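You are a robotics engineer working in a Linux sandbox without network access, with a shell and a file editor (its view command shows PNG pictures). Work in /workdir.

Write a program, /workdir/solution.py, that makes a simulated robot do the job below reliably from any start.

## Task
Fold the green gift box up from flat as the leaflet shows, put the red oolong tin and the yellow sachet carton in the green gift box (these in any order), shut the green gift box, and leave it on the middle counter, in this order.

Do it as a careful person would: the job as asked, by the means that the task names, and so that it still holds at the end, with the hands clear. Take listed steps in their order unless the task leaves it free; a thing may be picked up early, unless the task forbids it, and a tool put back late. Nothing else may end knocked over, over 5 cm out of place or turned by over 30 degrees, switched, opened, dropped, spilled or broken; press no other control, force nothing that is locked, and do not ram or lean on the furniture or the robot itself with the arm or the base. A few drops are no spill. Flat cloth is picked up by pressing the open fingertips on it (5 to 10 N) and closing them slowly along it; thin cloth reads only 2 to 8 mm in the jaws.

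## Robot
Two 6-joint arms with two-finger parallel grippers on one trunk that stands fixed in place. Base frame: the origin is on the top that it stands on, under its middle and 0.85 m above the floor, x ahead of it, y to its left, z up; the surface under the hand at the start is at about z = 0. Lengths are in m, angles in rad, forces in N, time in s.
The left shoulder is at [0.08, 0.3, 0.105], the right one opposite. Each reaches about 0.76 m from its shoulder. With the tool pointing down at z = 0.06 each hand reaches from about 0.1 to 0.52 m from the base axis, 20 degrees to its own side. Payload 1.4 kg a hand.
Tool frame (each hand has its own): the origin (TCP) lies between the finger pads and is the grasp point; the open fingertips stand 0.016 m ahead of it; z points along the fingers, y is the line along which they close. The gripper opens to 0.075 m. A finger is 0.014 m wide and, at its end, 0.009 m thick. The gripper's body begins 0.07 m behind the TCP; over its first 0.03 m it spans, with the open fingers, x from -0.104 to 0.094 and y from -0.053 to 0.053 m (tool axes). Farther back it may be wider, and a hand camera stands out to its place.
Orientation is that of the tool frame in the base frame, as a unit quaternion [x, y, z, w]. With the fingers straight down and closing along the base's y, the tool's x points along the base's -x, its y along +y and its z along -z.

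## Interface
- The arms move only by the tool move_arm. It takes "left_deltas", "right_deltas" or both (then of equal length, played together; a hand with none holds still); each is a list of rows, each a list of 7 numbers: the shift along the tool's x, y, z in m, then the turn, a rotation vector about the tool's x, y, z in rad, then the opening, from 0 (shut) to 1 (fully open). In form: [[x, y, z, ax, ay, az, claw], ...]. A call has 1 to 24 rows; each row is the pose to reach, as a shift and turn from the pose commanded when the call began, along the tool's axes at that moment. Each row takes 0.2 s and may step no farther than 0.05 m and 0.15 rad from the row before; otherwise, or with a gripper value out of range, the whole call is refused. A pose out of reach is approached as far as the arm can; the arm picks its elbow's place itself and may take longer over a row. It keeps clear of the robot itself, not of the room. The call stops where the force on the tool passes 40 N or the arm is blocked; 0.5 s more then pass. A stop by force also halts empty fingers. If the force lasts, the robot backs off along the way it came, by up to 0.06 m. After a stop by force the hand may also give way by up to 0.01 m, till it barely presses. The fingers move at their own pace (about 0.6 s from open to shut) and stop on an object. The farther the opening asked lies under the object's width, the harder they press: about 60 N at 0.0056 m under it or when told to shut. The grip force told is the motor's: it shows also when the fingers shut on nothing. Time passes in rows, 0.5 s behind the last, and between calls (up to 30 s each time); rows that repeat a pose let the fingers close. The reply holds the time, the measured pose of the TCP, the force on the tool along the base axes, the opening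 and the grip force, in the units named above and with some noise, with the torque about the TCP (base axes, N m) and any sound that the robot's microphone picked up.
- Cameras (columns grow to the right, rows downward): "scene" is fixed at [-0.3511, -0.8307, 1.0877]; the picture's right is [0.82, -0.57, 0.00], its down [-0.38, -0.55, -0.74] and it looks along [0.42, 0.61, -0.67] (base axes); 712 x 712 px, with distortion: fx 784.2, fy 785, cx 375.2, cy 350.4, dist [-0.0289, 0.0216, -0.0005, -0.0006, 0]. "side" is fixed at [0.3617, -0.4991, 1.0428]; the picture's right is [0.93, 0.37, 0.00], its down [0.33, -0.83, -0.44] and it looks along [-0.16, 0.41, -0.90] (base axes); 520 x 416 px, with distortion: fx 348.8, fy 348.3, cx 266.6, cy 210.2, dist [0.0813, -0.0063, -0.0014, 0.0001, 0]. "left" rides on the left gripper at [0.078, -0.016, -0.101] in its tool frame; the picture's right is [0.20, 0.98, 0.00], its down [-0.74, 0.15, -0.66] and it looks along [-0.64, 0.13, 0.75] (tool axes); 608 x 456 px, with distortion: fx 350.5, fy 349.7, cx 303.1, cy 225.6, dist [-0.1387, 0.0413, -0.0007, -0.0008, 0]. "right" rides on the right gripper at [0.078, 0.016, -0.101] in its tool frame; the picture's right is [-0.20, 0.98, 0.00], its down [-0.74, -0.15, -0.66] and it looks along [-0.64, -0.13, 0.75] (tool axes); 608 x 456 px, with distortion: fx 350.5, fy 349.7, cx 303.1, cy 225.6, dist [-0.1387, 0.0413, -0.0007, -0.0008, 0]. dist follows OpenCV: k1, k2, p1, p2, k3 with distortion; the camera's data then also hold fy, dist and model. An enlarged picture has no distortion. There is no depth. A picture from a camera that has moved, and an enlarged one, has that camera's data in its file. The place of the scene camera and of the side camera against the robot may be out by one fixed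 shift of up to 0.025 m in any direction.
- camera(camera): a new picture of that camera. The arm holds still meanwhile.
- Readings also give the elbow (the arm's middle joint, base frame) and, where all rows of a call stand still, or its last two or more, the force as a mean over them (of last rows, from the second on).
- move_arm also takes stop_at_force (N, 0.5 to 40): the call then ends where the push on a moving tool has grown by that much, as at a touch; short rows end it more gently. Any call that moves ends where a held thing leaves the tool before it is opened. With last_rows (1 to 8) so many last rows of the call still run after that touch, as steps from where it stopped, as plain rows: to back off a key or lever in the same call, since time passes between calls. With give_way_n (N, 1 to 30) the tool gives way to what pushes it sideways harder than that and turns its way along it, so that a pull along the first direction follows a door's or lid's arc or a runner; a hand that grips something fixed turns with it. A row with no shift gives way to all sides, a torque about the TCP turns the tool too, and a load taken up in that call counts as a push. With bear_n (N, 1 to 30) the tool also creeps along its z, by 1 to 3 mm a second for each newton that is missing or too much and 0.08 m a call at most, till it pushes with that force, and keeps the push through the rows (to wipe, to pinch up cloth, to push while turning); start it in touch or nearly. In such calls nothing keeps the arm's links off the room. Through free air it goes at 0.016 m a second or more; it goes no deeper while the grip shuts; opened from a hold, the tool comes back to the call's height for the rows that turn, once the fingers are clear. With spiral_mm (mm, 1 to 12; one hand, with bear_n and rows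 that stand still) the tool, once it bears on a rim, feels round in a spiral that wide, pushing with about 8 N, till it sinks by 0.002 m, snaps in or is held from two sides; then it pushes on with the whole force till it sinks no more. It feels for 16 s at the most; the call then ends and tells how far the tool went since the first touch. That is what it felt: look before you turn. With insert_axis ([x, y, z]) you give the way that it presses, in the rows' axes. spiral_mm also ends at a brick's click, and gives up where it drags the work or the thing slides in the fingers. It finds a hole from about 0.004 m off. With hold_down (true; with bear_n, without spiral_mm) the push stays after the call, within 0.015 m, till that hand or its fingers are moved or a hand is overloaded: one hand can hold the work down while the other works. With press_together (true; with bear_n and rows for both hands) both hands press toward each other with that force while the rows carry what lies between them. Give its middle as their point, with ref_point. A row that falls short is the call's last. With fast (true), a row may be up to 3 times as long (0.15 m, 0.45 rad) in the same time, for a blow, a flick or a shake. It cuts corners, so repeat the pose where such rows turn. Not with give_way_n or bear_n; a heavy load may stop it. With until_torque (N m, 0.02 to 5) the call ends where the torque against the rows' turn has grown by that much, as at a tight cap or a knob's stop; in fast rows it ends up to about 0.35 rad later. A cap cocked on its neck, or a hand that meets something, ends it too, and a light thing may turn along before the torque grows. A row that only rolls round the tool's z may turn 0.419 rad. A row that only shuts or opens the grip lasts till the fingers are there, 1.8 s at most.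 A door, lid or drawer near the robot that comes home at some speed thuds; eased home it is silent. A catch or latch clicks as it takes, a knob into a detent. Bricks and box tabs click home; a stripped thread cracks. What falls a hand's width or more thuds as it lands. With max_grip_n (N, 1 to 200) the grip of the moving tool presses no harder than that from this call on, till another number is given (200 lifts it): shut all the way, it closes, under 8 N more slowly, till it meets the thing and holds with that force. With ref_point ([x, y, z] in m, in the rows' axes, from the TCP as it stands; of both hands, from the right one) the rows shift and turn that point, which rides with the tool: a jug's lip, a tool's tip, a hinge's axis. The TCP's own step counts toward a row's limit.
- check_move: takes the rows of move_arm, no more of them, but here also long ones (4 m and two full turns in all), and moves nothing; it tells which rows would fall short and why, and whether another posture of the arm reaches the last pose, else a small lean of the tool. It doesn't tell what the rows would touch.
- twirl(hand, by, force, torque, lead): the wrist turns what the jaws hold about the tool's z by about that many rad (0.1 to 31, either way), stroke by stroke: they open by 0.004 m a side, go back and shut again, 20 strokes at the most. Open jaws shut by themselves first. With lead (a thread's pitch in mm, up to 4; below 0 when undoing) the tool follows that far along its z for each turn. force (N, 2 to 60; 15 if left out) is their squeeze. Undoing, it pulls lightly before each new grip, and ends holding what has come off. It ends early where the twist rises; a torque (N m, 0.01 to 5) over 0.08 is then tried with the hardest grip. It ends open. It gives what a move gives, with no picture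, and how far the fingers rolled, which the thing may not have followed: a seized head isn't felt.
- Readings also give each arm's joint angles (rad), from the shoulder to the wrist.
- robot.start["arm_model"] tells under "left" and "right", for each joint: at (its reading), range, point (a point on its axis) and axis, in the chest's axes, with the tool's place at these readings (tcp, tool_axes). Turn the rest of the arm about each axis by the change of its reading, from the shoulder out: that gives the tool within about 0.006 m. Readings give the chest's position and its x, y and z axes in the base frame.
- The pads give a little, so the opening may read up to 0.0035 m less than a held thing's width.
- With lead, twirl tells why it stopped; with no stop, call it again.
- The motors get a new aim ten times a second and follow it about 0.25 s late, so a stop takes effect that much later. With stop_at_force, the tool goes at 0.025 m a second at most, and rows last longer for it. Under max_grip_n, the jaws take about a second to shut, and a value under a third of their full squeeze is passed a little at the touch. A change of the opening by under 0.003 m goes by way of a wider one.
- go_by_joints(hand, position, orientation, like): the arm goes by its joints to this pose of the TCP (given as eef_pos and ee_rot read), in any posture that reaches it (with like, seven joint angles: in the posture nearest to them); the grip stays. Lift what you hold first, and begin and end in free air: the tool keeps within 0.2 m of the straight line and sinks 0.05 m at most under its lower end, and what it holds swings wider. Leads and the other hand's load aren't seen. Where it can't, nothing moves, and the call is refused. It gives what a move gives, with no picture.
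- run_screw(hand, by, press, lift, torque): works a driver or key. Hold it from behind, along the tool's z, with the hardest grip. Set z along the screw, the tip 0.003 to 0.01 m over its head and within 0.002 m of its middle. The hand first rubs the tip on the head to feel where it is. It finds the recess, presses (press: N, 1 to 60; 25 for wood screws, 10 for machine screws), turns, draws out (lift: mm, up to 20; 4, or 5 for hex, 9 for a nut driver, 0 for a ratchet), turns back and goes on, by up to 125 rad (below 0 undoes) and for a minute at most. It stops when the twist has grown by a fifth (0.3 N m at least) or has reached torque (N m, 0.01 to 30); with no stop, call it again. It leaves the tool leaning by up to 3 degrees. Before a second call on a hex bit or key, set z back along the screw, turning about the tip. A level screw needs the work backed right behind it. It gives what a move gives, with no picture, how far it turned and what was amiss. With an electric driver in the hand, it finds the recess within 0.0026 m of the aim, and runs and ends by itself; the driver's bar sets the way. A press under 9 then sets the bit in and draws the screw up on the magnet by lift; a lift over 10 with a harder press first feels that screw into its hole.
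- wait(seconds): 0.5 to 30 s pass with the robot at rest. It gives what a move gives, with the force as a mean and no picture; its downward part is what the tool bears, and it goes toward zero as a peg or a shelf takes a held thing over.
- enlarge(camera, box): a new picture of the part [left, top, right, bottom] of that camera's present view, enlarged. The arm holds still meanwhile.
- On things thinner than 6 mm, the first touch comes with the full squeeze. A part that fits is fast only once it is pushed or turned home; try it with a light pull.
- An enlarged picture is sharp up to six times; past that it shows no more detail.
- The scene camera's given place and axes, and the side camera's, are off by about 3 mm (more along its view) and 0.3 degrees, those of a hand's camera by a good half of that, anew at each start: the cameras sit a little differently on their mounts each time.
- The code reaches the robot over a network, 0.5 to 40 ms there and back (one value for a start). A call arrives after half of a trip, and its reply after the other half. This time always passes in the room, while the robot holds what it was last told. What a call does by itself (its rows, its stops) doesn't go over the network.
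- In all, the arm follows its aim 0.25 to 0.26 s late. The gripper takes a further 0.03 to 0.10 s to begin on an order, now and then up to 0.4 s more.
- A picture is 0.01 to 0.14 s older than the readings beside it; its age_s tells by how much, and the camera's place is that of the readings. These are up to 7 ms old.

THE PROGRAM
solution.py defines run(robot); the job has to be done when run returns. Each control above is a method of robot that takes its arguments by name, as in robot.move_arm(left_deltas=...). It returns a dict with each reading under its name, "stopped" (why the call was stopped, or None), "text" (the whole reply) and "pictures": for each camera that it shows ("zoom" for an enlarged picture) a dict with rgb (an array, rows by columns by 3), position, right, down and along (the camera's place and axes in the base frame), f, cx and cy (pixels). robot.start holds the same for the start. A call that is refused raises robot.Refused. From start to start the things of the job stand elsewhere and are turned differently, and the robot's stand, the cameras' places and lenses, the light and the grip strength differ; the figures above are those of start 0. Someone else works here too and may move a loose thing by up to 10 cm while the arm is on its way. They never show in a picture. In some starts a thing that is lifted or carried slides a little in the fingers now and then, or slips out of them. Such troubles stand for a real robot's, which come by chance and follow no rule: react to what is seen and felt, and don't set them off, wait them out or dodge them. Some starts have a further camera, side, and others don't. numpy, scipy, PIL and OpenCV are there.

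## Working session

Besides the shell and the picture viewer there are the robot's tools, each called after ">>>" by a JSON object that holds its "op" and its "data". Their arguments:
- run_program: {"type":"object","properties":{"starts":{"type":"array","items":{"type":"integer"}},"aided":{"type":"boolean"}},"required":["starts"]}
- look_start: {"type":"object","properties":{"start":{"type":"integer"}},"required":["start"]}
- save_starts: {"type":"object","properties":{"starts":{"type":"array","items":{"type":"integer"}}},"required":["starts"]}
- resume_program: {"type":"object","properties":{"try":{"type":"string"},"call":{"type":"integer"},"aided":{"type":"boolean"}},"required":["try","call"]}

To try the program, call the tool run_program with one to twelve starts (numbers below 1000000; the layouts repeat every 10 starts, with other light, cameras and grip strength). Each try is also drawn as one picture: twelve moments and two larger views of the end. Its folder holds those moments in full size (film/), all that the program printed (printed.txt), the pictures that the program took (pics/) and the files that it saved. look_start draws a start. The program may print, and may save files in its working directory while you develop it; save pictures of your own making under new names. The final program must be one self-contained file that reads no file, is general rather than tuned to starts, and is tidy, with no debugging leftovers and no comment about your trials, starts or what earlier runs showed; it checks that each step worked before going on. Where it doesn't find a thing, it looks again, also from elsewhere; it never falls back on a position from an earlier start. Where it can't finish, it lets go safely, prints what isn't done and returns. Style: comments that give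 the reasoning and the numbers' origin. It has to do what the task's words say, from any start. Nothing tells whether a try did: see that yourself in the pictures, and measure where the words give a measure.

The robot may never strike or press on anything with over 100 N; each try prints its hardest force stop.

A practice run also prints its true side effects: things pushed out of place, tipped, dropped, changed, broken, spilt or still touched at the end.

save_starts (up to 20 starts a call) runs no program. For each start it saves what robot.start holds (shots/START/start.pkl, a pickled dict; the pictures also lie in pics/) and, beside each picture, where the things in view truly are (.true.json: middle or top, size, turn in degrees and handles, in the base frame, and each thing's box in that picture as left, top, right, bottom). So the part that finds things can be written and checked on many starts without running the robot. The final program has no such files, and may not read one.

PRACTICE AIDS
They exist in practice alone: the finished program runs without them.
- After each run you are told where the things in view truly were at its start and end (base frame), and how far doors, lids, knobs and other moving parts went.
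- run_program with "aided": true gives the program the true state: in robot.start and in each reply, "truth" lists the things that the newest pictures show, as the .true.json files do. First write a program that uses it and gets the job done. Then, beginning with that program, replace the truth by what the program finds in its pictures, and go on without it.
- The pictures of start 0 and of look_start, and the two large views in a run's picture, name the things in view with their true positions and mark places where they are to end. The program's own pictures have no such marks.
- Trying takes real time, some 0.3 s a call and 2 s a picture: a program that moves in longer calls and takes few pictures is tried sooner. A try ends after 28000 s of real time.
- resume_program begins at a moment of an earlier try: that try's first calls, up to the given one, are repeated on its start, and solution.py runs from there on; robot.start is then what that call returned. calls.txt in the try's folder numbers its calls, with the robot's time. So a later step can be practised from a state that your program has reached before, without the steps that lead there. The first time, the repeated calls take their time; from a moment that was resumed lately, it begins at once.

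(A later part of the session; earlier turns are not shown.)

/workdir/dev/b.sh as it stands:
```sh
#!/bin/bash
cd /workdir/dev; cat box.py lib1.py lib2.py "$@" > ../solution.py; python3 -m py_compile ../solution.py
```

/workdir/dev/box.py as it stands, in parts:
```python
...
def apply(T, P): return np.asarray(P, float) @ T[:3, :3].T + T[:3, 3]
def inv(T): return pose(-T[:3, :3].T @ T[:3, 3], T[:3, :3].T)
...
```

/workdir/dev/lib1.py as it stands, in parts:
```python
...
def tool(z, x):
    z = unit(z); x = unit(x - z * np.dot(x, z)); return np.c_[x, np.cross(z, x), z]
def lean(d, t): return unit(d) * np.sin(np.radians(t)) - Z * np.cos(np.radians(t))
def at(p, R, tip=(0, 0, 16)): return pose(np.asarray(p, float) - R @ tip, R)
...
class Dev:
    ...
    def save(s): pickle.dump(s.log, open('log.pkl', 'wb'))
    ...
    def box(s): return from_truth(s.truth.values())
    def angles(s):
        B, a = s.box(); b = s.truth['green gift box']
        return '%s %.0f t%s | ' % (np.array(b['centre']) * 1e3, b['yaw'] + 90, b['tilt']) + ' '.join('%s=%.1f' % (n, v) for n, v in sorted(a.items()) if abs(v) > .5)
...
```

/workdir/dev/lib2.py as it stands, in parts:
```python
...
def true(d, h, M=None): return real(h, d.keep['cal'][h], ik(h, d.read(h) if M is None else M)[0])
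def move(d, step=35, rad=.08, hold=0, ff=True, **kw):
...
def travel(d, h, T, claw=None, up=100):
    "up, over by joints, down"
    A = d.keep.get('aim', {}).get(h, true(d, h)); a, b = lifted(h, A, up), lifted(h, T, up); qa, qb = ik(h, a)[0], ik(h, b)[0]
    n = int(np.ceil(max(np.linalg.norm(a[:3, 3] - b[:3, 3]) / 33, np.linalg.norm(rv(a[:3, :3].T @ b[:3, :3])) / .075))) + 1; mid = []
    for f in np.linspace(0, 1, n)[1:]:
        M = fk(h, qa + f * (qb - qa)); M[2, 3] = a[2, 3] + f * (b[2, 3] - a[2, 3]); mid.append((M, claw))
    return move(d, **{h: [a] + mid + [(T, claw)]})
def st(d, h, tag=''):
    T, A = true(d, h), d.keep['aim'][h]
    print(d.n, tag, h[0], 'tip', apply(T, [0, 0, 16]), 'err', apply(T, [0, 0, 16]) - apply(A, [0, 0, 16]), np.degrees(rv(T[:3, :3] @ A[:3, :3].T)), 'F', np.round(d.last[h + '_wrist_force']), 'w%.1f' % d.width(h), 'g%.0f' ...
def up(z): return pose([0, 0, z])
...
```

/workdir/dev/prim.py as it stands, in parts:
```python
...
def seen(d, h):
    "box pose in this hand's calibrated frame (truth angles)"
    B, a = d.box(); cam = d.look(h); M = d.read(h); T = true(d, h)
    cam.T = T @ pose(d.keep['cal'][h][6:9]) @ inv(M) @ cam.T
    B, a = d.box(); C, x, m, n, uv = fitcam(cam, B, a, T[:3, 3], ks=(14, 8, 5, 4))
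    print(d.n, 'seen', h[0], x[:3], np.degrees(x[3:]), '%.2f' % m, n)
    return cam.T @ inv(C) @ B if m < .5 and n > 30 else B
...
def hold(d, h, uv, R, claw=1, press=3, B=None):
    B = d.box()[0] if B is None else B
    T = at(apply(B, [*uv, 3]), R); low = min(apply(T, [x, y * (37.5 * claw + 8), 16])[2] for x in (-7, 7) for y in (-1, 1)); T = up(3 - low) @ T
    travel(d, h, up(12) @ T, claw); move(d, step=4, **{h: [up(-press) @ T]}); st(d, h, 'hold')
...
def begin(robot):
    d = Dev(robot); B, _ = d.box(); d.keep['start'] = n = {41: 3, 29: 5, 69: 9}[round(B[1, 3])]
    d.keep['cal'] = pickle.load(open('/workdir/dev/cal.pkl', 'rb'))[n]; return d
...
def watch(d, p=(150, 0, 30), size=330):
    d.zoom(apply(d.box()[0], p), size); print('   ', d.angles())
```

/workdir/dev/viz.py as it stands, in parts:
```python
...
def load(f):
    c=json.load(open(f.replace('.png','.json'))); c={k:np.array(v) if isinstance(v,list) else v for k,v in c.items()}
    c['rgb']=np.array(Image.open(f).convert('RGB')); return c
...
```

>>> {"op": "run_program", "data": {"starts": [3,5,9], "aided": true}}

```text
start 3: the program ran to its end; ended at 21 s after 13 calls; force stops 0; side effects: none; picture: runs/022_start3/film.png
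truly, at the start (base frame, m): green gift box middle [0.133, 0.041, 0.002], turned -84.0 degrees; red oolong tin middle [0.328, 0.323, 0.009], turned -174.0 degrees; green gift box inside top [0.137, 0.041, 0.003], turned -84.0 degrees; yellow sachet carton middle [0.315, -0.208, 0.009], turned -25.0 degrees; middle counter top [0.23, 0.02, 0.0], turned -90.0 degrees; gift box leaflet middle [0.498, 0.119, 0.133], turned -90.0 degrees; green gift box left lid wing middle [0.284, 0.152, 0.002], turned to 0.0 degrees (shut 90.0, open 0.0); green gift box tuck flap middle [0.371, 0.067, 0.002], turned to -0.0 degrees (shut 90.0, open 0.0); green gift box left back ear middle [0.202, 0.152, 0.002], turned to 0.0 degrees (shut 90.0, open 0.0); green gift box lid middle [0.294, 0.059, 0.002], turned to -0.0 degrees (shut 90.0, open 0.0); green gift box right lid wing middle [0.305, -0.035, 0.002], turned to 0.0 degrees (shut 90.0, open 0.0); green gift box right inner wall middle [0.153, -0.139, 0.002], turned to -0.0 degrees (shut 90.0, open 0.0); green gift box left inner wall middle [0.113, 0.221, 0.002], turned to -0.0 degrees (shut 90.0, open 0.0); green gift box right back ear middle [0.224, -0.052, 0.002], turned to 0.0 degrees (shut 90.0, open 0.0); green gift box left wall top middle [0.117, 0.188, 0.002], turned to -0.0 degrees (shut 90.0, open 0.0); green gift box back wall middle [0.215, 0.05, 0.002], turned to -0.0 degrees (shut 90.0, open 0.0)
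truly, at the end (base frame, m): green gift box middle [0.112, 0.079, 0.002], turned -85.0 degrees; red oolong tin middle [0.328, 0.323, 0.009], turned -174.0 degrees; green gift box inside top [0.116, 0.079, 0.003], turned -85.0 degrees; yellow sachet carton middle [0.315, -0.208, 0.009], turned -25.0 degrees; middle counter top [0.23, 0.02, 0.0], turned -90.0 degrees; green gift box back wall middle [0.193, 0.086, 0.002], turned to -0.0 degrees (shut 90.0, open 0.0); green gift box left outer wall middle [0.101, 0.193, 0.002], turned to 0.0 degrees (shut 90.0, open 0.0); green gift box left back ear middle [0.183, 0.188, 0.002], turned to 0.0 degrees (shut 90.0, open 0.0); green gift box front wall middle [0.03, 0.072, 0.002], turned to 0.1 degrees (shut 90.0, open 0.0); green gift box left wall top middle [0.098, 0.226, 0.002], turned to 0.0 degrees (shut 90.0, open 0.0); green gift box left front ear middle [0.022, 0.174, 0.002], turned to 0.0 degrees (shut 90.0, open 0.0); green gift box right back ear middle [0.201, -0.016, 0.002], turned to 0.0 degrees (shut 90.0, open 0.0); green gift box right outer wall middle [0.122, -0.035, 0.002], turned to 0.0 degrees (shut 90.0, open 0.0); green gift box lid middle [0.273, 0.094, 0.002], turned to 0.0 degrees (shut 90.0, open 0.0); green gift box left lid wing middle [0.265, 0.187, 0.002], turned to 0.0 degrees (shut 90.0, open 0.0); green gift box left inner wall middle [0.095, 0.259, 0.002], turned to 0.0 degrees (shut 90.0, open 0.0)
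truly, parts that move: green gift box left lid wing turns from 90 (shut) to 0 (open) degrees: 0 at the start, 0 to 0 on the way, 0 at the end; green gift box tuck flap turns from 90 (shut) to 0 (open) degrees: -0 at the start, -0 to -0 on the way, -0 at the end; green gift box left back ear turns from 90 (shut) to 0 (open) degrees: 0 at the start, 0 to 0 on the way, 0 at the end; green gift box lid turns from 90 (shut) to 0 (open) degrees: -0 at the start, -0 to -0 on the way, 0 at the end; green gift box right lid wing turns from 90 (shut) to 0 (open) degrees: 0 at the start, 0 to 0 on the way, 0 at the end; green gift box right inner wall turns from 90 (shut) to 0 (open) degrees: -0 at the start, -0 to -0 on the way, -0 at the end; green gift box left inner wall turns from 90 (shut) to 0 (open) degrees: -0 at the start, -0 to -0 on the way, 0 at the end; green gift box right back ear turns from 90 (shut) to 0 (open) degrees: 0 at the start, 0 to 0 on the way, 0 at the end
3 seen r [-0.8  0.2  0.4] [-0.6  0.  -0.9] 0.15 112
4 press r tip [170.9  40.4   1.2] err [ 0.1  2.1 -0.5] [ 0.5 -0.2 -0.1] F [1. 5. 8.] w74.8 g0
5 slid r tip [133.6 101.2   1. ] err [  1.3 -17.2  -0.7] [-3.9 -1.2  0.7] F [  1. -12.   3.] w74.9 g0
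!! reach right 0.0
    [119.  65.   2.] 6 t0 | 
9 seen r [-1.   1.2 -0.5] [-0.3 -0.2 -0.9] 0.26 104
10 press r tip [158.1  62.2  -0.1] err [ 1.6 -0.  -2.6] [ 0.3 -0.1 -0.5] F [ 1.  6. 17.] w74.8 g0
11 slid r tip [133.3 103.5   1.2] err [  1.2 -14.8  -1.3] [-3.6 -0.9  0.5] F [ 1. -9.  3.] w74.9 g0
!! reach right -0.01
    [112.  79.   2.] 5 t0 |

start 5: the program ran to its end; ended at 17 s after 13 calls; force stops 0; side effects: none; picture: runs/022_start5/film.png
truly, at the start (base frame, m): green gift box middle [0.139, 0.029, 0.002], turned -93.0 degrees; red oolong tin middle [0.27, 0.369, 0.009], turned 16.0 degrees; green gift box inside top [0.143, 0.029, 0.003], turned -93.0 degrees; yellow sachet carton middle [0.25, -0.222, 0.009], turned -67.0 degrees; middle counter top [0.23, 0.02, 0.0], turned -90.0 degrees; gift box leaflet middle [0.502, 0.092, 0.133], turned -90.0 degrees; green gift box left lid wing middle [0.307, 0.114, 0.002], turned to 0.0 degrees (shut 90.0, open 0.0); green gift box left back ear middle [0.225, 0.127, 0.002], turned to 0.0 degrees (shut 90.0, open 0.0); green gift box right lid wing middle [0.296, -0.074, 0.002], turned to 0.0 degrees (shut 90.0, open 0.0); green gift box left inner wall middle [0.149, 0.21, 0.002], turned to -0.0 degrees (shut 90.0, open 0.0); green gift box left wall top middle [0.147, 0.177, 0.002], turned to -0.0 degrees (shut 90.0, open 0.0); green gift box tuck flap middle [0.377, 0.016, 0.002], turned to -0.0 degrees (shut 90.0, open 0.0); green gift box right back ear middle [0.213, -0.078, 0.002], turned to 0.0 degrees (shut 90.0, open 0.0); green gift box lid middle [0.301, 0.02, 0.002], turned to -0.0 degrees (shut 90.0, open 0.0); green gift box left outer wall middle [0.145, 0.143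, 0.002], turned to -0.0 degrees (shut 90.0, open 0.0); green gift box right inner wall middle [0.128, -0.151, 0.002], turned to -0.0 degrees (shut 90.0, open 0.0)
truly, at the end (base frame, m): green gift box middle [0.139, 0.029, 0.002], turned -93.0 degrees; red oolong tin middle [0.27, 0.369, 0.009], turned 16.0 degrees; green gift box inside top [0.143, 0.029, 0.003], turned -93.0 degrees; yellow sachet carton middle [0.25, -0.222, 0.009], turned -67.0 degrees; middle counter top [0.23, 0.02, 0.0], turned -90.0 degrees; green gift box left outer wall middle [0.145, 0.143, 0.002], turned to 0.0 degrees (shut 90.0, open 0.0); green gift box back wall middle [0.221, 0.025, 0.002], turned to 0.0 degrees (shut 90.0, open 0.0); green gift box left back ear middle [0.225, 0.127, 0.002], turned to 0.0 degrees (shut 90.0, open 0.0); green gift box front wall middle [0.057, 0.034, 0.002], turned to 0.0 degrees (shut 90.0, open 0.0); green gift box left wall top middle [0.147, 0.177, 0.002], turned to -0.0 degrees (shut 90.0, open 0.0); green gift box left front ear middle [0.064, 0.136, 0.002], turned to 0.0 degrees (shut 90.0, open 0.0); green gift box left inner wall middle [0.149, 0.21, 0.002], turned to -0.0 degrees (shut 90.0, open 0.0); green gift box right outer wall middle [0.132, -0.084, 0.002], turned to 0.0 degrees (shut 90.0, open 0.0); green gift box lid middle [0.301, 0.02, 0.002], turned to -0.0 degrees (shut 90.0, open 0.0); green gift box right back ear middle [0.213, -0.078, 0.002], turned to 0.0 degrees (shut 90.0, open 0.0); green gift box left lid wing middle [0.307, 0.114, 0.002], turned to 0.0 degrees (shut 90.0, open 0.0)
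truly, parts that move: green gift box left lid wing turns from 90 (shut) to 0 (open) degrees: 0 at the start, 0 to 0 on the way, 0 at the end; green gift box left back ear turns from 90 (shut) to 0 (open) degrees: 0 at the start, 0 to 0 on the way, 0 at the end; green gift box right lid wing turns from 90 (shut) to 0 (open) degrees: 0 at the start, 0 to 0 on the way, 0 at the end; green gift box left inner wall turns from 90 (shut) to 0 (open) degrees: -0 at the start, -0 to -0 on the way, -0 at the end; green gift box left wall top turns from 90 (shut) to 0 (open) degrees: -0 at the start, -0 to -0 on the way, -0 at the end; green gift box tuck flap turns from 90 (shut) to 0 (open) degrees: -0 at the start, -0 to -0 on the way, -0 at the end; green gift box right back ear turns from 90 (shut) to 0 (open) degrees: 0 at the start, 0 to 0 on the way, 0 at the end; green gift box lid turns from 90 (shut) to 0 (open) degrees: -0 at the start, -0 to -0 on the way, -0 at the end
3 seen r [-0.7  0.1 -1. ] [-0.1 -0.7  0.5] 0.15 44
4 press r tip [177.2  23.1   3.2] err [ 0.5  2.  -1.7] [ 0.2  0.2 -0.3] F [0. 1. 5.] w75.2 g0
!! reach right -0.38
NOTE 5 right hand out of reach, approached as far as the arm can: row 7 (row 7: the arm would meet the other arm; short by 0.007 m and 0.0 rad)
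5 slid r tip [155.5  62.3   7.3] err [ 22.5 -56.8   2.3] [-0.5  0.3 -1.6] F [  0. -10.  -1.] w75.2 g0
!! reach right -0.16
NOTE 6 right hand out of reach, approached as far as the arm can: row 1 (row 1: joint 4 at its end (1 is at the shoulder); short by 0.029 m and 0.017 rad)
    [139.  29.   2.] -3 t0 | 
!! reach right -0.07
NOTE 8 right hand out of reach, approached as far as the arm can: row 1 (row 1: joint 4 at its end (1 is at the shoulder); short by 0.011 m and 0.0 rad)
9 seen r [ 3.2 -0.1 -2.2] [-0.2  0.7  0.3] 0.14 72
10 press r tip [175.3  20.4   6. ] err [-1.4 -0.8 -0.1] [ 0.2 -0.3 -0.8] F [2. 5. 2.] w75.2 g0
!! reach right -0.39
NOTE 11 right hand out of reach, approached as far as the arm can: row 8 (row 8: joint 4 at its end (1 is at the shoulder); short by 0.01 m and 0.0 rad)
11 slid r tip [153.6  62.9  11.7] err [ 20.6 -56.3   5.5] [-0.5  0.2 -1.8] F [ -1. -10.  -0.] w75.2 g0
!! reach right -0.18
NOTE 12 right hand out of reach, approached as far as the arm can: row 1 (row 1: joint 4 at its end (1 is at the shoulder); short by 0.028 m and 0.017 rad)
    [139.  29.   2.] -3 t0 |

start 9: the program ran to its end; ended at 14 s after 13 calls; force stops 0; side effects: none; picture: runs/022_start9/film.png
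truly, at the start (base frame, m): green gift box middle [0.133, 0.069, 0.002], turned -102.0 degrees; red oolong tin middle [0.289, 0.321, 0.009], turned 114.0 degrees; green gift box inside top [0.137, 0.068, 0.003], turned -102.0 degrees; yellow sachet carton middle [0.372, -0.156, 0.009], turned 23.0 degrees; middle counter top [0.23, 0.02, 0.0], turned -90.0 degrees; gift box leaflet middle [0.504, 0.117, 0.133], turned -90.0 degrees; green gift box left lid wing middle [0.311, 0.128, 0.002], turned to 0.0 degrees (shut 90.0, open 0.0); green gift box left back ear middle [0.233, 0.153, 0.002], turned to 0.0 degrees (shut 90.0, open 0.0); green gift box left inner wall middle [0.17, 0.246, 0.002], turned to -0.0 degrees (shut 90.0, open 0.0); green gift box left wall top middle [0.163, 0.213, 0.002], turned to -0.0 degrees (shut 90.0, open 0.0); green gift box left outer wall middle [0.156, 0.18, 0.002], turned to -0.0 degrees (shut 90.0, open 0.0); green gift box right lid wing middle [0.273, -0.057, 0.002], turned to 0.0 degrees (shut 90.0, open 0.0); green gift box tuck flap middle [0.367, 0.02, 0.002], turned to -0.0 degrees (shut 90.0, open 0.0); green gift box lid middle [0.292, 0.035, 0.002], turned to -0.0 degrees (shut 90.0, open 0.0); green gift box back wall middle [0.213, 0.052, 0.002], turned to -0.0 degrees (shut 90.0, open 0.0); green gift box right back ear middle [0.191, -0.048, 0.002], turned to 0.0 degrees (shut 90.0, open 0.0)
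truly, at the end (base frame, m): green gift box middle [0.133, 0.069, 0.002], turned -102.0 degrees; red oolong tin middle [0.289, 0.321, 0.009], turned 114.0 degrees; green gift box inside top [0.137, 0.068, 0.003], turned -102.0 degrees; yellow sachet carton middle [0.372, -0.156, 0.009], turned 23.0 degrees; middle counter top [0.23, 0.02, 0.0], turned -90.0 degrees; green gift box back wall middle [0.213, 0.052, 0.002], turned to 0.0 degrees (shut 90.0, open 0.0); green gift box front wall middle [0.053, 0.085, 0.002], turned to -0.0 degrees (shut 90.0, open 0.0); green gift box left outer wall middle [0.156, 0.18, 0.002], turned to 0.0 degrees (shut 90.0, open 0.0); green gift box left back ear middle [0.233, 0.153, 0.002], turned to 0.0 degrees (shut 90.0, open 0.0); green gift box right back ear middle [0.191, -0.048, 0.002], turned to 0.0 degrees (shut 90.0, open 0.0); green gift box right outer wall middle [0.109, -0.043, 0.002], turned to -0.0 degrees (shut 90.0, open 0.0); green gift box lid middle [0.292, 0.035, 0.002], turned to -0.0 degrees (shut 90.0, open 0.0); green gift box left wall top middle [0.163, 0.213, 0.002], turned to -0.0 degrees (shut 90.0, open 0.0); green gift box left front ear middle [0.075, 0.186, 0.002], turned to -0.0 degrees (shut 90.0, open 0.0); green gift box right front ear middle [0.033, -0.015, 0.002], turned to -0.0 degrees (shut 90.0, open 0.0); green gift box right wall top middle [0.102, -0.076, 0.002], turned to -0.0 degrees (shut 90.0, open 0.0)
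truly, parts that move: green gift box left lid wing turns from 90 (shut) to 0 (open) degrees: 0 at the start, 0 to 0 on the way, 0 at the end; green gift box left back ear turns from 90 (shut) to 0 (open) degrees: 0 at the start, 0 to 0 on the way, 0 at the end; green gift box left inner wall turns from 90 (shut) to 0 (open) degrees: -0 at the start, -0 to -0 on the way, -0 at the end; green gift box left wall top turns from 90 (shut) to 0 (open) degrees: -0 at the start, -0 to -0 on the way, -0 at the end; green gift box left outer wall turns from 90 (shut) to 0 (open) degrees: -0 at the start, -0 to -0 on the way, 0 at the end; green gift box right lid wing turns from 90 (shut) to 0 (open) degrees: 0 at the start, 0 to 0 on the way, 0 at the end; green gift box tuck flap turns from 90 (shut) to 0 (open) degrees: -0 at the start, -0 to -0 on the way, -0 at the end; green gift box lid turns from 90 (shut) to 0 (open) degrees: -0 at the start, -0 to -0 on the way, -0 at the end
!! reach right -0.01
NOTE 2 right hand out of reach, approached as far as the arm can: row 10 (row 10: joint 4 at its end (1 is at the shoulder); short by 0.007 m and 0.035 rad)
3 seen r [ 0.6  1.7 -1.3] [ 0.7  0.7 -0.2] 0.20 65
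!! reach right 0.0
NOTE 4 right hand out of reach, approached as far as the arm can: row 1 (row 1: joint 4 at its end (1 is at the shoulder); short by 0.008 m and 0.052 rad)
4 press r tip [169.3  52.7  25.9] err [-1.3 -3.3 20.2] [ 1.2 -0.2  0. ] F [ 1. -2.  2.] w74.7 g0
!! reach right -0.23
NOTE 5 right hand out of reach, approached as far as the arm can: row 2 (row 2: joint 4 at its end (1 is at the shoulder); short by 0.001 m and 0.0 rad)
5 slid r tip [162.9  63.8   4.1] err [ 28.4 -56.3  -1.6] [-1.   0.2 -9.1] F [-0. -9. -1.] w74.7 g0
!! reach right -0.18
NOTE 6 right hand out of reach, approached as far as the arm can: row 1 (row 1: joint 4 at its end (1 is at the shoulder); short by 0.03 m and 0.087 rad)
    [133.  69.   2.] -12 t0 | 
!! reach right -0.09
NOTE 8 right hand out of reach, approached as far as the arm can: row 1 (row 1: joint 4 at its end (1 is at the shoulder); short by 0.023 m and 0.017 rad)
9 seen r [-0.2 -3.3  0. ] [ 0.6 -0.4 -0. ] 0.23 61
!! reach right -0.0
NOTE 10 right hand out of reach, approached as far as the arm can: row 1 (row 1: joint 4 at its end (1 is at the shoulder); short by 0.008 m and 0.035 rad)
10 press r tip [166.6  55.3  15.4] err [-4.  -0.8 11.1] [-0.5  0.2  2.1] F [ 2.  8. -0.] w74.7 g0
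!! reach right -0.23
NOTE 11 right hand out of reach, approached as far as the arm can: row 3 (row 3: joint 4 at its end (1 is at the shoulder); short by 0.005 m and 0.017 rad)
11 slid r tip [161.8  66.8   5.2] err [ 27.4 -53.4   0.9] [-0.2 -0.  -9.3] F [-0. -4.  0.] w74.7 g0
!! reach right -0.17
NOTE 12 right hand out of reach, approached as far as the arm can: row 1 (row 1: joint 4 at its end (1 is at the shoulder); short by 0.038 m and 0.122 rad)
    [133.  69.   2.] -12 t0 |
```

```bash
cd /workdir/dev
python3 - <<'E'
import pickle
L=pickle.load(open('/workdir/runs/019_start3/log.pkl','rb'))
for e in L[:12]: print(e['n'],e['what'],e.get('time_s'),len(e.get('truth') or []),e['pics'],[(t['name'][15:],t['now']) for t in e.get('truth') or [] if t.get('now')])
print(L[8]['text'])
E
cat ../runs/019_start3/calls.txt | head -14 | cut -c1-100
```

```text
0 start 0.0 16 ['scene', 'right', 'left', 'side'] []
1 move_arm 5.5 16 [] []
2 move_arm 6.6 16 [] []
3 move_arm 7.9 16 [] []
4 move_arm 10.0 16 [] []
5 camera None 16 ['left'] []
6 move_arm 12.2 16 [] []
7 move_arm 13.8 16 [] [('back wall', 0.2)]
8 move_arm 14.9 16 [] [('tuck flap', -1.1), ('back wall', 0.3)]
9 enlarge None 16 ['zoom'] [('tuck flap', -1.1), ('back wall', 0.3)]
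10 move_arm 16.0 16 [] [('tuck flap', -1.1), ('back wall', 0.3)]
11 enlarge None 16 ['zoom'] [('tuck flap', -1.1), ('back wall', 0.3)]
time_s: 14.9
left_eef_pos: [0.3494, 0.1384, 0.0234]
left_ee_rot: [-0.039, 0.99, 0.04, 0.131]
left_wrist_force: [1.3, -0.3, -3.9]
left_wrist_torque: [0.1, 0.0, -0.05]
left_gripper_width: 0.0001
left_finger_force: 36.8
left_joint angles: [0.541, 0.265, 0.0, 1.918, 0.78, 1.782, 0.602]
left_elbow: [0.139, 0.2563, 0.3614]
right_eef_pos: [0.1581, 0.0011, 0.0204]
right_ee_rot: [0.744, -0.65, -0.116, -0.104]
right_wrist_force: [-0.8, -2.8, 14.0]
right_wrist_torque: [-0.08, 0.05, 0.02]
right_gripper_width: 0.0602
right_finger_force: 0.1
right_joint angles: [1.244, 0.141, 0.0, 2.093, 0.625, 1.435, -0.443]
right_elbow: [0.0785, -0.2459, 0.3653]
left joints allow a turn about the tool's z of: [2.793, -1.396]
chest position: [0.0002, -0.0, 0.105]
chest axes: [[1.0, 0.0, 0.0001], [0.0, 1.0, 0.0], [-0.0001, 0.0, 1.0]]
1 5.5 s move_arm
2 6.6 s move_arm
3 7.9 s move_arm
4 10.0 s move_arm
5 10.0 s camera
6 12.2 s move_arm
7 13.8 s move_arm
8 14.9 s move_arm
9 14.9 s enlarge
10 16.0 s move_arm
11 16.0 s enlarge
12 17.2 s move_arm
13 17.2 s enlarge
14 18.9 s move_arm
```

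```bash
cd /workdir/dev; cat > e8.py <<'E'
def run(robot):
    d = begin(robot); s = d.keep['start']
    try:
        B = d.box()[0]; U, V = B[:3, 0], B[:3, 1]
        hold(d, 'right', (10, -45), tool(lean(V, 30), -V), claw=.8, press=3)
        h = 'left'; R = tool(lean(-V, 3.5), -V); tip = [7, 0, 16]
        travel(d, h, at(apply(B, [228, 78, 20]), R, tip), 0); st(d, h); B = seen(d, h); watch(d)
        pre = 12 if s == 9 else 7
        P = lambda th, v, z=0: at(apply(B, [51.4 + 175 * np.cos(np.radians(th)), v, z + 175 * np.sin(np.radians(th))]), R, tip)
        def rep(t):
            T = inv(B) @ true(d, h); print(d.n, t, apply(T, tip), 'lean %.1f' % np.degrees(T[1, 2]), np.round(d.last['left_wrist_force']), d.angles())
        move(d, step=4, left=[P(0, 74, -.5)]); rep('down'); move(d, step=4, left=[P(0, 67 - pre, -.5)]); rep('pre')
        t0 = 0
        for th in (.5, 1, 2, 4, 8, 16, 25, 35):
            move(d, step=6, left=[P(t, 67 - pre) for t in np.linspace(t0, th, 2 if th < 5 else 4)[1:]]); rep(th); t0 = th
        watch(d); move(d, left=[P(th, 100)]); watch(d)
    finally:
        d.save()
E
./b.sh prim.py e8.py
```

```text
(no output)
```

>>> {"op": "run_program", "data": {"starts": [5,9], "aided": true}}

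```text
start 5: the program ran to its end; ended at 26 s after 18 calls; force stops 0; side effects: gift box is still touched; picture: runs/023_start5/film.png
truly, at the start (base frame, m): green gift box middle [0.139, 0.029, 0.002], turned -93.0 degrees; red oolong tin middle [0.27, 0.369, 0.009], turned 16.0 degrees; green gift box inside top [0.143, 0.029, 0.003], turned -93.0 degrees; yellow sachet carton middle [0.25, -0.222, 0.009], turned -67.0 degrees; middle counter top [0.23, 0.02, 0.0], turned -90.0 degrees; gift box leaflet middle [0.502, 0.092, 0.133], turned -90.0 degrees; green gift box left lid wing middle [0.307, 0.114, 0.002], turned to 0.0 degrees (shut 90.0, open 0.0); green gift box left back ear middle [0.225, 0.127, 0.002], turned to 0.0 degrees (shut 90.0, open 0.0); green gift box right lid wing middle [0.296, -0.074, 0.002], turned to 0.0 degrees (shut 90.0, open 0.0); green gift box left inner wall middle [0.149, 0.21, 0.002], turned to -0.0 degrees (shut 90.0, open 0.0); green gift box left wall top middle [0.147, 0.177, 0.002], turned to -0.0 degrees (shut 90.0, open 0.0); green gift box tuck flap middle [0.377, 0.016, 0.002], turned to -0.0 degrees (shut 90.0, open 0.0); green gift box right back ear middle [0.213, -0.078, 0.002], turned to 0.0 degrees (shut 90.0, open 0.0); green gift box lid middle [0.301, 0.02, 0.002], turned to -0.0 degrees (shut 90.0, open 0.0); green gift box left outer wall middle [0.145, 0.143, 0.002], turned to -0.0 degrees (shut 90.0, open 0.0); green gift box right inner wall middle [0.128, -0.151, 0.002], turned to -0.0 degrees (shut 90.0, open 0.0)
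truly, at the end (base frame, m): green gift box middle [0.139, 0.03, 0.002], turned -94.0 degrees; red oolong tin middle [0.27, 0.369, 0.009], turned 16.0 degrees; green gift box inside top [0.143, 0.03, 0.003], turned -94.0 degrees; yellow sachet carton middle [0.25, -0.222, 0.009], turned -67.0 degrees; middle counter top [0.23, 0.02, 0.0], turned -90.0 degrees; green gift box right outer wall middle [0.132, -0.084, 0.002], turned to 0.0 degrees (shut 90.0, open 0.0); green gift box back wall middle [0.221, 0.025, 0.002], turned to 0.0 degrees (shut 90.0, open 0.0); green gift box right back ear middle [0.213, -0.077, 0.002], turned to 0.0 degrees (shut 90.0, open 0.0); green gift box right wall top middle [0.13, -0.117, 0.002], turned to -0.0 degrees (shut 90.0, open 0.0); green gift box front wall middle [0.058, 0.035, 0.002], turned to 0.0 degrees (shut 90.0, open 0.0); green gift box right front ear middle [0.052, -0.067, 0.002], turned to 0.0 degrees (shut 90.0, open 0.0); green gift box left lid wing middle [0.307, 0.114, 0.002], turned to 0.0 degrees (shut 90.0, open 0.0); green gift box right inner wall middle [0.128, -0.15, 0.002], turned to -0.0 degrees (shut 90.0, open 0.0); green gift box right lid wing middle [0.295, -0.074, 0.002], turned to 0.0 degrees (shut 90.0, open 0.0); green gift box lid middle [0.301, 0.02, 0.002], turned to -0.0 degrees (shut 90.0, open 0.0); gift box leaflet middle [0.502, 0.092, 0.133], turned -90.0 degrees
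truly, parts that move: green gift box left lid wing turns from 90 (shut) to 0 (open) degrees: 0 at the start, 0 to 0 on the way, 0 at the end; green gift box left back ear turns from 90 (shut) to 0 (open) degrees: 0 at the start, 0 to 0 on the way, 0 at the end; green gift box right lid wing turns from 90 (shut) to 0 (open) degrees: 0 at the start, 0 to 0 on the way, 0 at the end; green gift box left inner wall turns from 90 (shut) to 0 (open) degrees: -0 at the start, -0 to -0 on the way, -0 at the end; green gift box left wall top turns from 90 (shut) to 0 (open) degrees: -0 at the start, -0 to -0 on the way, -0 at the end; green gift box tuck flap turns from 90 (shut) to 0 (open) degrees: -0 at the start, -0 to -0 on the way, 0 at the end; green gift box right back ear turns from 90 (shut) to 0 (open) degrees: 0 at the start, 0 to 0 on the way, 0 at the end; green gift box lid turns from 90 (shut) to 0 (open) degrees: -0 at the start, -0 to -0 on the way, -0 at the end
2 hold r tip [147.3 -15.9   3.1] err [ 0.7  0.6 -0.4] [ 0. -0. -0.] F [ 1. -0.  8.] w59.8 g0
3  l tip [372.8  98.4  20.4] err [ 1.7 -3.6  0.8] [-0.4 -0.9 -0.4] F [-5.  2. -1.] w0.0 g45
4 seen l [2.  1.7 2.7] [-0.6 -0.1  0.4] 0.18 138
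    [139.  30.   2.] -3 t0 | 
6 down [226.8  72.5   2.9] lean -4.4 [ 3.  2. 14.] [139.  30.   2.] -3 t0 | 
7 pre [226.1  71.1   2.2] lean -1.3 [-1.  9. 11.] [139.  30.   2.] -3 t0 | 
8 0.5 [226.1  70.6   2.3] lean -1.2 [ 1. 10. 15.] [139.  30.   2.] -3 t0 | 
9 1 [229.1  63.1   3.8] lean -2.5 [-5.  5.  2.] [139.  30.   2.] -4 t0 | 
10 2 [229.7  64.3   4.2] lean -3.5 [ 0. -1. -2.] [139.  30.   2.] -4 t0 | 
11 4 [223.8  60.1  11.9] lean -3.7 [ 1.  2. -3.] [139.  30.   2.] -4 t0 | 
12 8 [223.2  62.2  23.3] lean -3.8 [ 1. -1. -4.] [139.  30.   2.] -4 t0 | 
13 16 [218.3  60.1  48.3] lean -3.8 [ 1.  0. -3.] [139.  30.   2.] -4 t0 | 
14 25 [207.   60.7  73.8] lean -3.8 [ 4. -1. -0.] [139.  30.   2.] -4 t0 | 
15 35 [192.6  59.9  99.6] lean -3.8 [ 1.  0. -3.] [139.  30.   2.] -4 t0 | 
    [139.  30.   2.] -4 t0 | 
    [139.  30.   2.] -4 t0 |

start 9: the program ran to its end; ended at 26 s after 18 calls; force stops 0; side effects: gift box is still touched; picture: runs/023_start9/film.png
truly, at the start (base frame, m): green gift box middle [0.133, 0.069, 0.002], turned -102.0 degrees; red oolong tin middle [0.289, 0.321, 0.009], turned 114.0 degrees; green gift box inside top [0.137, 0.068, 0.003], turned -102.0 degrees; yellow sachet carton middle [0.372, -0.156, 0.009], turned 23.0 degrees; middle counter top [0.23, 0.02, 0.0], turned -90.0 degrees; gift box leaflet middle [0.504, 0.117, 0.133], turned -90.0 degrees; green gift box left lid wing middle [0.311, 0.128, 0.002], turned to 0.0 degrees (shut 90.0, open 0.0); green gift box left back ear middle [0.233, 0.153, 0.002], turned to 0.0 degrees (shut 90.0, open 0.0); green gift box left inner wall middle [0.17, 0.246, 0.002], turned to -0.0 degrees (shut 90.0, open 0.0); green gift box left wall top middle [0.163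, 0.213, 0.002], turned to -0.0 degrees (shut 90.0, open 0.0); green gift box left outer wall middle [0.156, 0.18, 0.002], turned to -0.0 degrees (shut 90.0, open 0.0); green gift box right lid wing middle [0.273, -0.057, 0.002], turned to 0.0 degrees (shut 90.0, open 0.0); green gift box tuck flap middle [0.367, 0.02, 0.002], turned to -0.0 degrees (shut 90.0, open 0.0); green gift box lid middle [0.292, 0.035, 0.002], turned to -0.0 degrees (shut 90.0, open 0.0); green gift box back wall middle [0.213, 0.052, 0.002], turned to -0.0 degrees (shut 90.0, open 0.0); green gift box right back ear middle [0.191, -0.048, 0.002], turned to 0.0 degrees (shut 90.0, open 0.0)
truly, at the end (base frame, m): green gift box middle [0.133, 0.067, 0.002], turned -104.0 degrees; red oolong tin middle [0.289, 0.321, 0.009], turned 114.0 degrees; green gift box inside top [0.137, 0.066, 0.003], turned -104.0 degrees; yellow sachet carton middle [0.372, -0.156, 0.009], turned 23.0 degrees; middle counter top [0.23, 0.02, 0.0], turned -90.0 degrees; green gift box right outer wall middle [0.104, -0.043, 0.002], turned to 0.0 degrees (shut 90.0, open 0.0); green gift box back wall middle [0.213, 0.046, 0.002], turned to 0.0 degrees (shut 90.0, open 0.0); green gift box right back ear middle [0.185, -0.052, 0.002], turned to 0.0 degrees (shut 90.0, open 0.0); green gift box right wall top middle [0.096, -0.076, 0.002], turned to -0.0 degrees (shut 90.0, open 0.0); green gift box front wall middle [0.054, 0.087, 0.002], turned to 0.0 degrees (shut 90.0, open 0.0); green gift box right front ear middle [0.029, -0.012, 0.002], turned to 0.0 degrees (shut 90.0, open 0.0); green gift box left lid wing middle [0.314, 0.118, 0.002], turned to 0.0 degrees (shut 90.0, open 0.0); green gift box right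 inner wall middle [0.088, -0.108, 0.002], turned to -0.0 degrees (shut 90.0, open 0.0); green gift box left back ear middle [0.237, 0.146, 0.002], turned to 0.0 degrees (shut 90.0, open 0.0); gift box leaflet middle [0.504, 0.117, 0.133], turned -90.0 degrees; green gift box lid middle [0.29, 0.026, 0.002], turned to -0.0 degrees (shut 90.0, open 0.0)
truly, parts that move: green gift box left lid wing turns from 90 (shut) to 0 (open) degrees: 0 at the start, 0 to 0 on the way, 0 at the end; green gift box left back ear turns from 90 (shut) to 0 (open) degrees: 0 at the start, 0 to 0 on the way, 0 at the end; green gift box left inner wall turns from 90 (shut) to 0 (open) degrees: -0 at the start, -0 to -0 on the way, -0 at the end; green gift box left wall top turns from 90 (shut) to 0 (open) degrees: -0 at the start, -0 to -0 on the way, -0 at the end; green gift box left outer wall turns from 90 (shut) to 0 (open) degrees: -0 at the start, -0 to -0 on the way, -0 at the end; green gift box right lid wing turns from 90 (shut) to 0 (open) degrees: 0 at the start, 0 to 0 on the way, 0 at the end; green gift box tuck flap turns from 90 (shut) to 0 (open) degrees: -0 at the start, -0 to -0 on the way, 0 at the end; green gift box lid turns from 90 (shut) to 0 (open) degrees: -0 at the start, -0 to -0 on the way, -0 at the end
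2 hold r tip [134.2  24.4   3.7] err [0.7 1.5 0.2] [ 0.3 -0.  -0.2] F [-0.  1.  2.] w59.9 g0
3  l tip [371.9 102.8  19.3] err [-1.8 -2.  -0.3] [ 0.1  0.4 -0.4] F [0. 1. 2.] w0.0 g46
4 seen l [0.7 0.1 0.6] [-0.   0.3 -0.2] 0.20 138
    [133.  69.   2.] -12 t0 | 
6 down [227.4  72.    0.1] lean -3.7 [2. 0. 7.] [133.  69.   2.] -12 t0 | 
7 pre [224.3  56.6   0.2] lean -3.0 [-2.  2.  0.] [133.  67.   2.] -14 t0 | 
8 0.5 [229.5  54.1   2.8] lean -3.9 [-4.  2. -0.] [133.  67.   2.] -14 t0 | 
9 1 [225.5  54.    3.9] lean -3.7 [ 3. -2.  1.] [133.  67.   2.] -14 t0 | 
10 2 [223.6  55.4   6.7] lean -3.6 [ 4. -2. -1.] [133.  67.   2.] -14 t0 | 
11 4 [223.   55.7  12.6] lean -3.2 [ 2. -0. -2.] [133.  67.   2.] -14 t0 | 
12 8 [223.1  56.7  24.7] lean -3.4 [ 1. -0. -2.] [133.  67.   2.] -14 t0 | 
13 16 [215.8  53.8  48.6] lean -3.4 [ 2. -0. -3.] [133.  67.   2.] -14 t0 | 
14 25 [206.2  54.   74. ] lean -3.4 [ 1.  0. -3.] [133.  67.   2.] -14 t0 | 
15 35 [191.4  54.4 101.8] lean -3.3 [ 2.  0. -2.] [133.  67.   2.] -14 t0 | 
    [133.  67.   2.] -14 t0 | 
    [133.  67.   2.] -14 t0 |
```

```bash
cd /workdir/dev; cat >> prim.py <<'E'
def land(d, h, T, deep=4):
    "press down at T; returns how much higher than T the surface is felt"
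    move(d, step=3, **{h: [up(3) @ T, up(-deep) @ T]}); F = d.last[h + '_wrist_force'][2]
    dz = apply(true(d, h), [0, 0, 16])[2] - apply(T, [0, 0, 16])[2]; print(d.n, 'land %.1f F%.0f' % (dz, F)); return dz + .08 * max(F, 0)
E
cat > e8.py <<'E'
def run(robot):
    d = begin(robot); s = d.keep['start']
    try:
        B = d.box()[0]; U, V = B[:3, 0], B[:3, 1]
        hold(d, 'right', (10, -30), tool(lean(V, 30), -V), claw=1, press=8)
        h = 'left'; R = tool(lean(-V, 3.5), -V); tip = [7, 0, 16]
        travel(d, h, at(apply(B, [228, 78, 20]), R, tip), 0); B = seen(d, h); watch(d)
        pre = 14 if s == 9 else 20; dz = 0
        P = lambda th, v, z=0: at(apply(B, [51.4 + 175 * np.cos(np.radians(th)), v, dz + z + 175 * np.sin(np.radians(th))]), R, tip)
        def rep(t):
            T = inv(B) @ true(d, h); print(d.n, t, apply(T, tip) - [0, 0, dz], 'lean %.1f' % np.degrees(T[1, 2]), np.round(d.last['left_wrist_force']), d.angles())
        dz = land(d, h, P(0, 72, .8), 3)
        move(d, step=4, left=[P(0, 72, 0)]); rep('ease'); move(d, step=4, left=[P(0, 67 - pre, -.5)]); rep('pre')
        t0 = -.2
        for th in (.2, .6, 1, 2, 4, 8, 16, 25, 35):
            move(d, step=6, left=[P(t, 67 - pre) for t in np.linspace(t0, th, 4)[1:]]); rep(th); t0 = th
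        watch(d); move(d, left=[P(th, 100)]); watch(d)
    finally:
        d.save()
E
./b.sh prim.py e8.py
```

```text
(no output)
```

>>> {"op": "run_program", "data": {"starts": [5,9], "aided": true}}

```text
start 5: the program ran to its end; ended at 31 s after 20 calls; force stops 0; side effects: gift box is still touched; gift box back is still touched; picture: runs/024_start5/film.png
truly, at the start (base frame, m): green gift box middle [0.139, 0.029, 0.002], turned -93.0 degrees; red oolong tin middle [0.27, 0.369, 0.009], turned 16.0 degrees; green gift box inside top [0.143, 0.029, 0.003], turned -93.0 degrees; yellow sachet carton middle [0.25, -0.222, 0.009], turned -67.0 degrees; middle counter top [0.23, 0.02, 0.0], turned -90.0 degrees; gift box leaflet middle [0.502, 0.092, 0.133], turned -90.0 degrees; green gift box left lid wing middle [0.307, 0.114, 0.002], turned to 0.0 degrees (shut 90.0, open 0.0); green gift box left back ear middle [0.225, 0.127, 0.002], turned to 0.0 degrees (shut 90.0, open 0.0); green gift box right lid wing middle [0.296, -0.074, 0.002], turned to 0.0 degrees (shut 90.0, open 0.0); green gift box left inner wall middle [0.149, 0.21, 0.002], turned to -0.0 degrees (shut 90.0, open 0.0); green gift box left wall top middle [0.147, 0.177, 0.002], turned to -0.0 degrees (shut 90.0, open 0.0); green gift box tuck flap middle [0.377, 0.016, 0.002], turned to -0.0 degrees (shut 90.0, open 0.0); green gift box right back ear middle [0.213, -0.078, 0.002], turned to 0.0 degrees (shut 90.0, open 0.0); green gift box lid middle [0.301, 0.02, 0.002], turned to -0.0 degrees (shut 90.0, open 0.0); green gift box left outer wall middle [0.145, 0.143, 0.002], turned to -0.0 degrees (shut 90.0, open 0.0); green gift box right inner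 wall middle [0.128, -0.151, 0.002], turned to -0.0 degrees (shut 90.0, open 0.0)
truly, at the end (base frame, m): green gift box middle [0.14, 0.031, 0.002], turned -94.0 degrees; red oolong tin middle [0.27, 0.369, 0.009], turned 16.0 degrees; green gift box inside top [0.144, 0.031, 0.003], turned -94.0 degrees; yellow sachet carton middle [0.25, -0.222, 0.009], turned -67.0 degrees; middle counter top [0.23, 0.02, 0.0], turned -90.0 degrees; green gift box back wall middle [0.222, 0.025, 0.002], turned to 0.2 degrees (shut 90.0, open 0.0); green gift box right outer wall middle [0.132, -0.083, 0.002], turned to 0.0 degrees (shut 90.0, open 0.0); green gift box right back ear middle [0.213, -0.077, 0.002], turned to 0.0 degrees (shut 90.0, open 0.0); green gift box front wall middle [0.058, 0.037, 0.002], turned to 0.0 degrees (shut 90.0, open 0.0); green gift box right wall top middle [0.13, -0.117, 0.002], turned to -0.0 degrees (shut 90.0, open 0.0); green gift box right front ear middle [0.052, -0.066, 0.002], turned to 0.0 degrees (shut 90.0, open 0.0); green gift box left lid wing middle [0.309, 0.114, 0.002], turned to -0.0 degrees (shut 90.0, open 0.0); green gift box right inner wall middle [0.127, -0.149, 0.002], turned to -0.0 degrees (shut 90.0, open 0.0); green gift box left outer wall middle [0.148, 0.145, 0.002], turned to 0.1 degrees (shut 90.0, open 0.0); green gift box left back ear middle [0.227, 0.128, 0.002], turned to 0.0 degrees (shut 90.0, open 0.0); green gift box lid middle [0.302, 0.02, 0.002], turned to 0.2 degrees (shut 90.0, open 0.0)
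truly, parts that move: green gift box left lid wing turns from 90 (shut) to 0 (open) degrees: 0 at the start, 0 to 0 on the way, -0 at the end; green gift box left back ear turns from 90 (shut) to 0 (open) degrees: 0 at the start, 0 to 0 on the way, 0 at the end; green gift box right lid wing turns from 90 (shut) to 0 (open) degrees: 0 at the start, 0 to 0 on the way, 0 at the end; green gift box left inner wall turns from 90 (shut) to 0 (open) degrees: -0 at the start, -0 to -0 on the way, -0 at the end; green gift box left wall top turns from 90 (shut) to 0 (open) degrees: -0 at the start, -0 to -0 on the way, -0 at the end; green gift box tuck flap turns from 90 (shut) to 0 (open) degrees: -0 at the start, -0.5 to -0 on the way, -0.5 at the end; green gift box right back ear turns from 90 (shut) to 0 (open) degrees: 0 at the start, 0 to 0 on the way, 0 at the end; green gift box lid turns from 90 (shut) to 0 (open) degrees: -0 at the start, -0 to 0.2 on the way, 0.2 at the end
2 hold r tip [147.   -2.1   1.7] err [-0.5 -0.6  3.2] [-0.  -0.  -0.3] F [-3. -9. 21.] w74.8 g0
4 seen l [2.5 1.3 4.1] [-0.8 -0.2  0.4] 0.17 137
    [139.  30.   2.] -3 t0 | 
6 land 2.7 F18
7 ease [224.7  72.3   1.6] lean -4.5 [-4.  3. -1.] [139.  30.   2.] -3 t0 | 
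8 pre [226.3  62.9  -0.3] lean -0.4 [ 2. 10. 10.] [139.  30.   2.] -3 t0 | 
9 0.2 [226.8  63.3  -0.3] lean -0.2 [-1.  6.  7.] [139.  30.   2.] -3 t0 | 
10 0.6 [226.9  63.1   0. ] lean -0.2 [0. 6. 4.] [139.  30.   2.] -3 t0 | 
11 1 [226.9  63.    0.3] lean -0.2 [-3.  8.  1.] [139.  30.   2.] -3 t0 | 
12 2 [227.3  63.    1.3] lean -0.1 [-0.  5. -3.] [139.  30.   2.] -3 t0 | 
13 4 [223.7  50.3  11. ] lean -3.2 [ 1.  0. -4.] [140.  31.   2.] -4 t0 | 
14 8 [223.5  49.3  23.2] lean -3.9 [ 1. -1. -3.] [140.  31.   2.] -4 t0 | 
15 16 [217.4  47.8  48. ] lean -3.9 [ 2.  1. -2.] [140.  31.   2.] -4 t0 | 
16 25 [207.8  46.8  72.9] lean -3.9 [ 1.  1. -2.] [140.  31.   2.] -4 t0 | 
17 35 [191.6  46.4  99.6] lean -3.9 [ 1.  0. -3.] [140.  31.   2.] -4 t0 | 
    [140.  31.   2.] -4 t0 | 
    [140.  31.   2.] -4 t0 |

start 9: the program ran to its end; ended at 30 s after 20 calls; force stops 0; side effects: gift box is still touched; picture: runs/024_start9/film.png
truly, at the start (base frame, m): green gift box middle [0.133, 0.069, 0.002], turned -102.0 degrees; red oolong tin middle [0.289, 0.321, 0.009], turned 114.0 degrees; green gift box inside top [0.137, 0.068, 0.003], turned -102.0 degrees; yellow sachet carton middle [0.372, -0.156, 0.009], turned 23.0 degrees; middle counter top [0.23, 0.02, 0.0], turned -90.0 degrees; gift box leaflet middle [0.504, 0.117, 0.133], turned -90.0 degrees; green gift box left lid wing middle [0.311, 0.128, 0.002], turned to 0.0 degrees (shut 90.0, open 0.0); green gift box left back ear middle [0.233, 0.153, 0.002], turned to 0.0 degrees (shut 90.0, open 0.0); green gift box left inner wall middle [0.17, 0.246, 0.002], turned to -0.0 degrees (shut 90.0, open 0.0); green gift box left wall top middle [0.163, 0.213, 0.002], turned to -0.0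 degrees (shut 90.0, open 0.0); green gift box left outer wall middle [0.156, 0.18, 0.002], turned to -0.0 degrees (shut 90.0, open 0.0); green gift box right lid wing middle [0.273, -0.057, 0.002], turned to 0.0 degrees (shut 90.0, open 0.0); green gift box tuck flap middle [0.367, 0.02, 0.002], turned to -0.0 degrees (shut 90.0, open 0.0); green gift box lid middle [0.292, 0.035, 0.002], turned to -0.0 degrees (shut 90.0, open 0.0); green gift box back wall middle [0.213, 0.052, 0.002], turned to -0.0 degrees (shut 90.0, open 0.0); green gift box right back ear middle [0.191, -0.048, 0.002], turned to 0.0 degrees (shut 90.0, open 0.0)
truly, at the end (base frame, m): green gift box middle [0.134, 0.07, 0.002], turned -103.0 degrees; red oolong tin middle [0.289, 0.321, 0.009], turned 114.0 degrees; green gift box inside top [0.137, 0.069, 0.003], turned -103.0 degrees; yellow sachet carton middle [0.372, -0.156, 0.009], turned 23.0 degrees; middle counter top [0.23, 0.02, 0.0], turned -90.0 degrees; green gift box back wall middle [0.214, 0.052, 0.002], turned to 0.0 degrees (shut 90.0, open 0.0); green gift box right outer wall middle [0.109, -0.041, 0.002], turned to 0.0 degrees (shut 90.0, open 0.0); green gift box front wall middle [0.054, 0.088, 0.002], turned to 0.1 degrees (shut 90.0, open 0.0); green gift box right back ear middle [0.19, -0.047, 0.002], turned to 0.0 degrees (shut 90.0, open 0.0); green gift box right front ear middle [0.033, -0.013, 0.002], turned to 0.0 degrees (shut 90.0, open 0.0); green gift box right wall top middle [0.102, -0.074, 0.002], turned to -0.0 degrees (shut 90.0, open 0.0); green gift box left lid wing middle [0.313, 0.127, 0.002], turned to 0.0 degrees (shut 90.0, open 0.0); green gift box right inner wall middle [0.094, -0.106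, 0.002], turned to -0.0 degrees (shut 90.0, open 0.0); green gift box left outer wall middle [0.158, 0.181, 0.002], turned to 0.0 degrees (shut 90.0, open 0.0); gift box leaflet middle [0.504, 0.117, 0.133], turned -90.0 degrees; green gift box left back ear middle [0.234, 0.153, 0.002], turned to 0.0 degrees (shut 90.0, open 0.0)
truly, parts that move: green gift box left lid wing turns from 90 (shut) to 0 (open) degrees: 0 at the start, 0 to 0 on the way, 0 at the end; green gift box left back ear turns from 90 (shut) to 0 (open) degrees: 0 at the start, 0 to 0 on the way, 0 at the end; green gift box left inner wall turns from 90 (shut) to 0 (open) degrees: -0 at the start, -0 to -0 on the way, -0 at the end; green gift box left wall top turns from 90 (shut) to 0 (open) degrees: -0 at the start, -0 to -0 on the way, -0 at the end; green gift box left outer wall turns from 90 (shut) to 0 (open) degrees: -0 at the start, -0 to -0 on the way, 0 at the end; green gift box right lid wing turns from 90 (shut) to 0 (open) degrees: 0 at the start, 0 to 0 on the way, 0 at the end; green gift box tuck flap turns from 90 (shut) to 0 (open) degrees: -0 at the start, -0 to -0 on the way, 0 at the end; green gift box lid turns from 90 (shut) to 0 (open) degrees: -0 at the start, -0 to 1.6 on the way, 0.4 at the end
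2 hold r tip [135.7  36.    1. ] err [-0.8 -1.5  2.5] [-0.   0.  -0.2] F [ -1. -10.  23.] w74.6 g0
4 seen l [-0.4 -0.4  1.2] [ 0.1  0.4 -0.3] 0.21 138
    [133.  69.   2.] -12 t0 | 
6 land -0.6 F10
7 ease [224.6  72.3   2.3] lean -3.3 [-5.  3. -0.] [133.  69.   2.] -12 t0 | 
8 pre [226.7  63.9  -0.1] lean -0.7 [1. 8. 6.] [133.  69.   2.] -12 t0 | 
9 0.2 [227.1  64.1   0.2] lean -0.5 [0. 6. 1.] [133.  69.   2.] -12 t0 | 
10 0.6 [227.1  64.5   0.4] lean -0.4 [-1.  7. -1.] [133.  69.   2.] -12 t0 | 
11 1 [227.2  63.1   0.8] lean -0.4 [ 1.  6. -0.] [133.  69.   2.] -12 t0 | 
12 2 [227.7  63.4   4.5] lean -0.4 [-2.  4. -2.] [133.  70.   2.] -12 t0 | back=0.8 lid=0.6
13 4 [226.8  63.    9.8] lean -0.7 [ 2.  2. -2.] [133.  70.   2.] -13 t0 | back=1.5 lid=1.6
14 8 [221.4  53.6  23.6] lean -3.0 [-0.  0. -3.] [133.  70.   2.] -13 t0 | 
15 16 [215.9  53.3  46.9] lean -3.2 [ 2.  0. -2.] [133.  70.   2.] -13 t0 | 
16 25 [207.1  52.5  74.7] lean -3.2 [ 1.  1. -3.] [134.  70.   2.] -13 t0 | 
17 35 [191.6  52.7  99.8] lean -3.2 [ 3. -0. -0.] [134.  70.   2.] -13 t0 | 
    [134.  70.   2.] -13 t0 | 
    [134.  70.   2.] -13 t0 |
```

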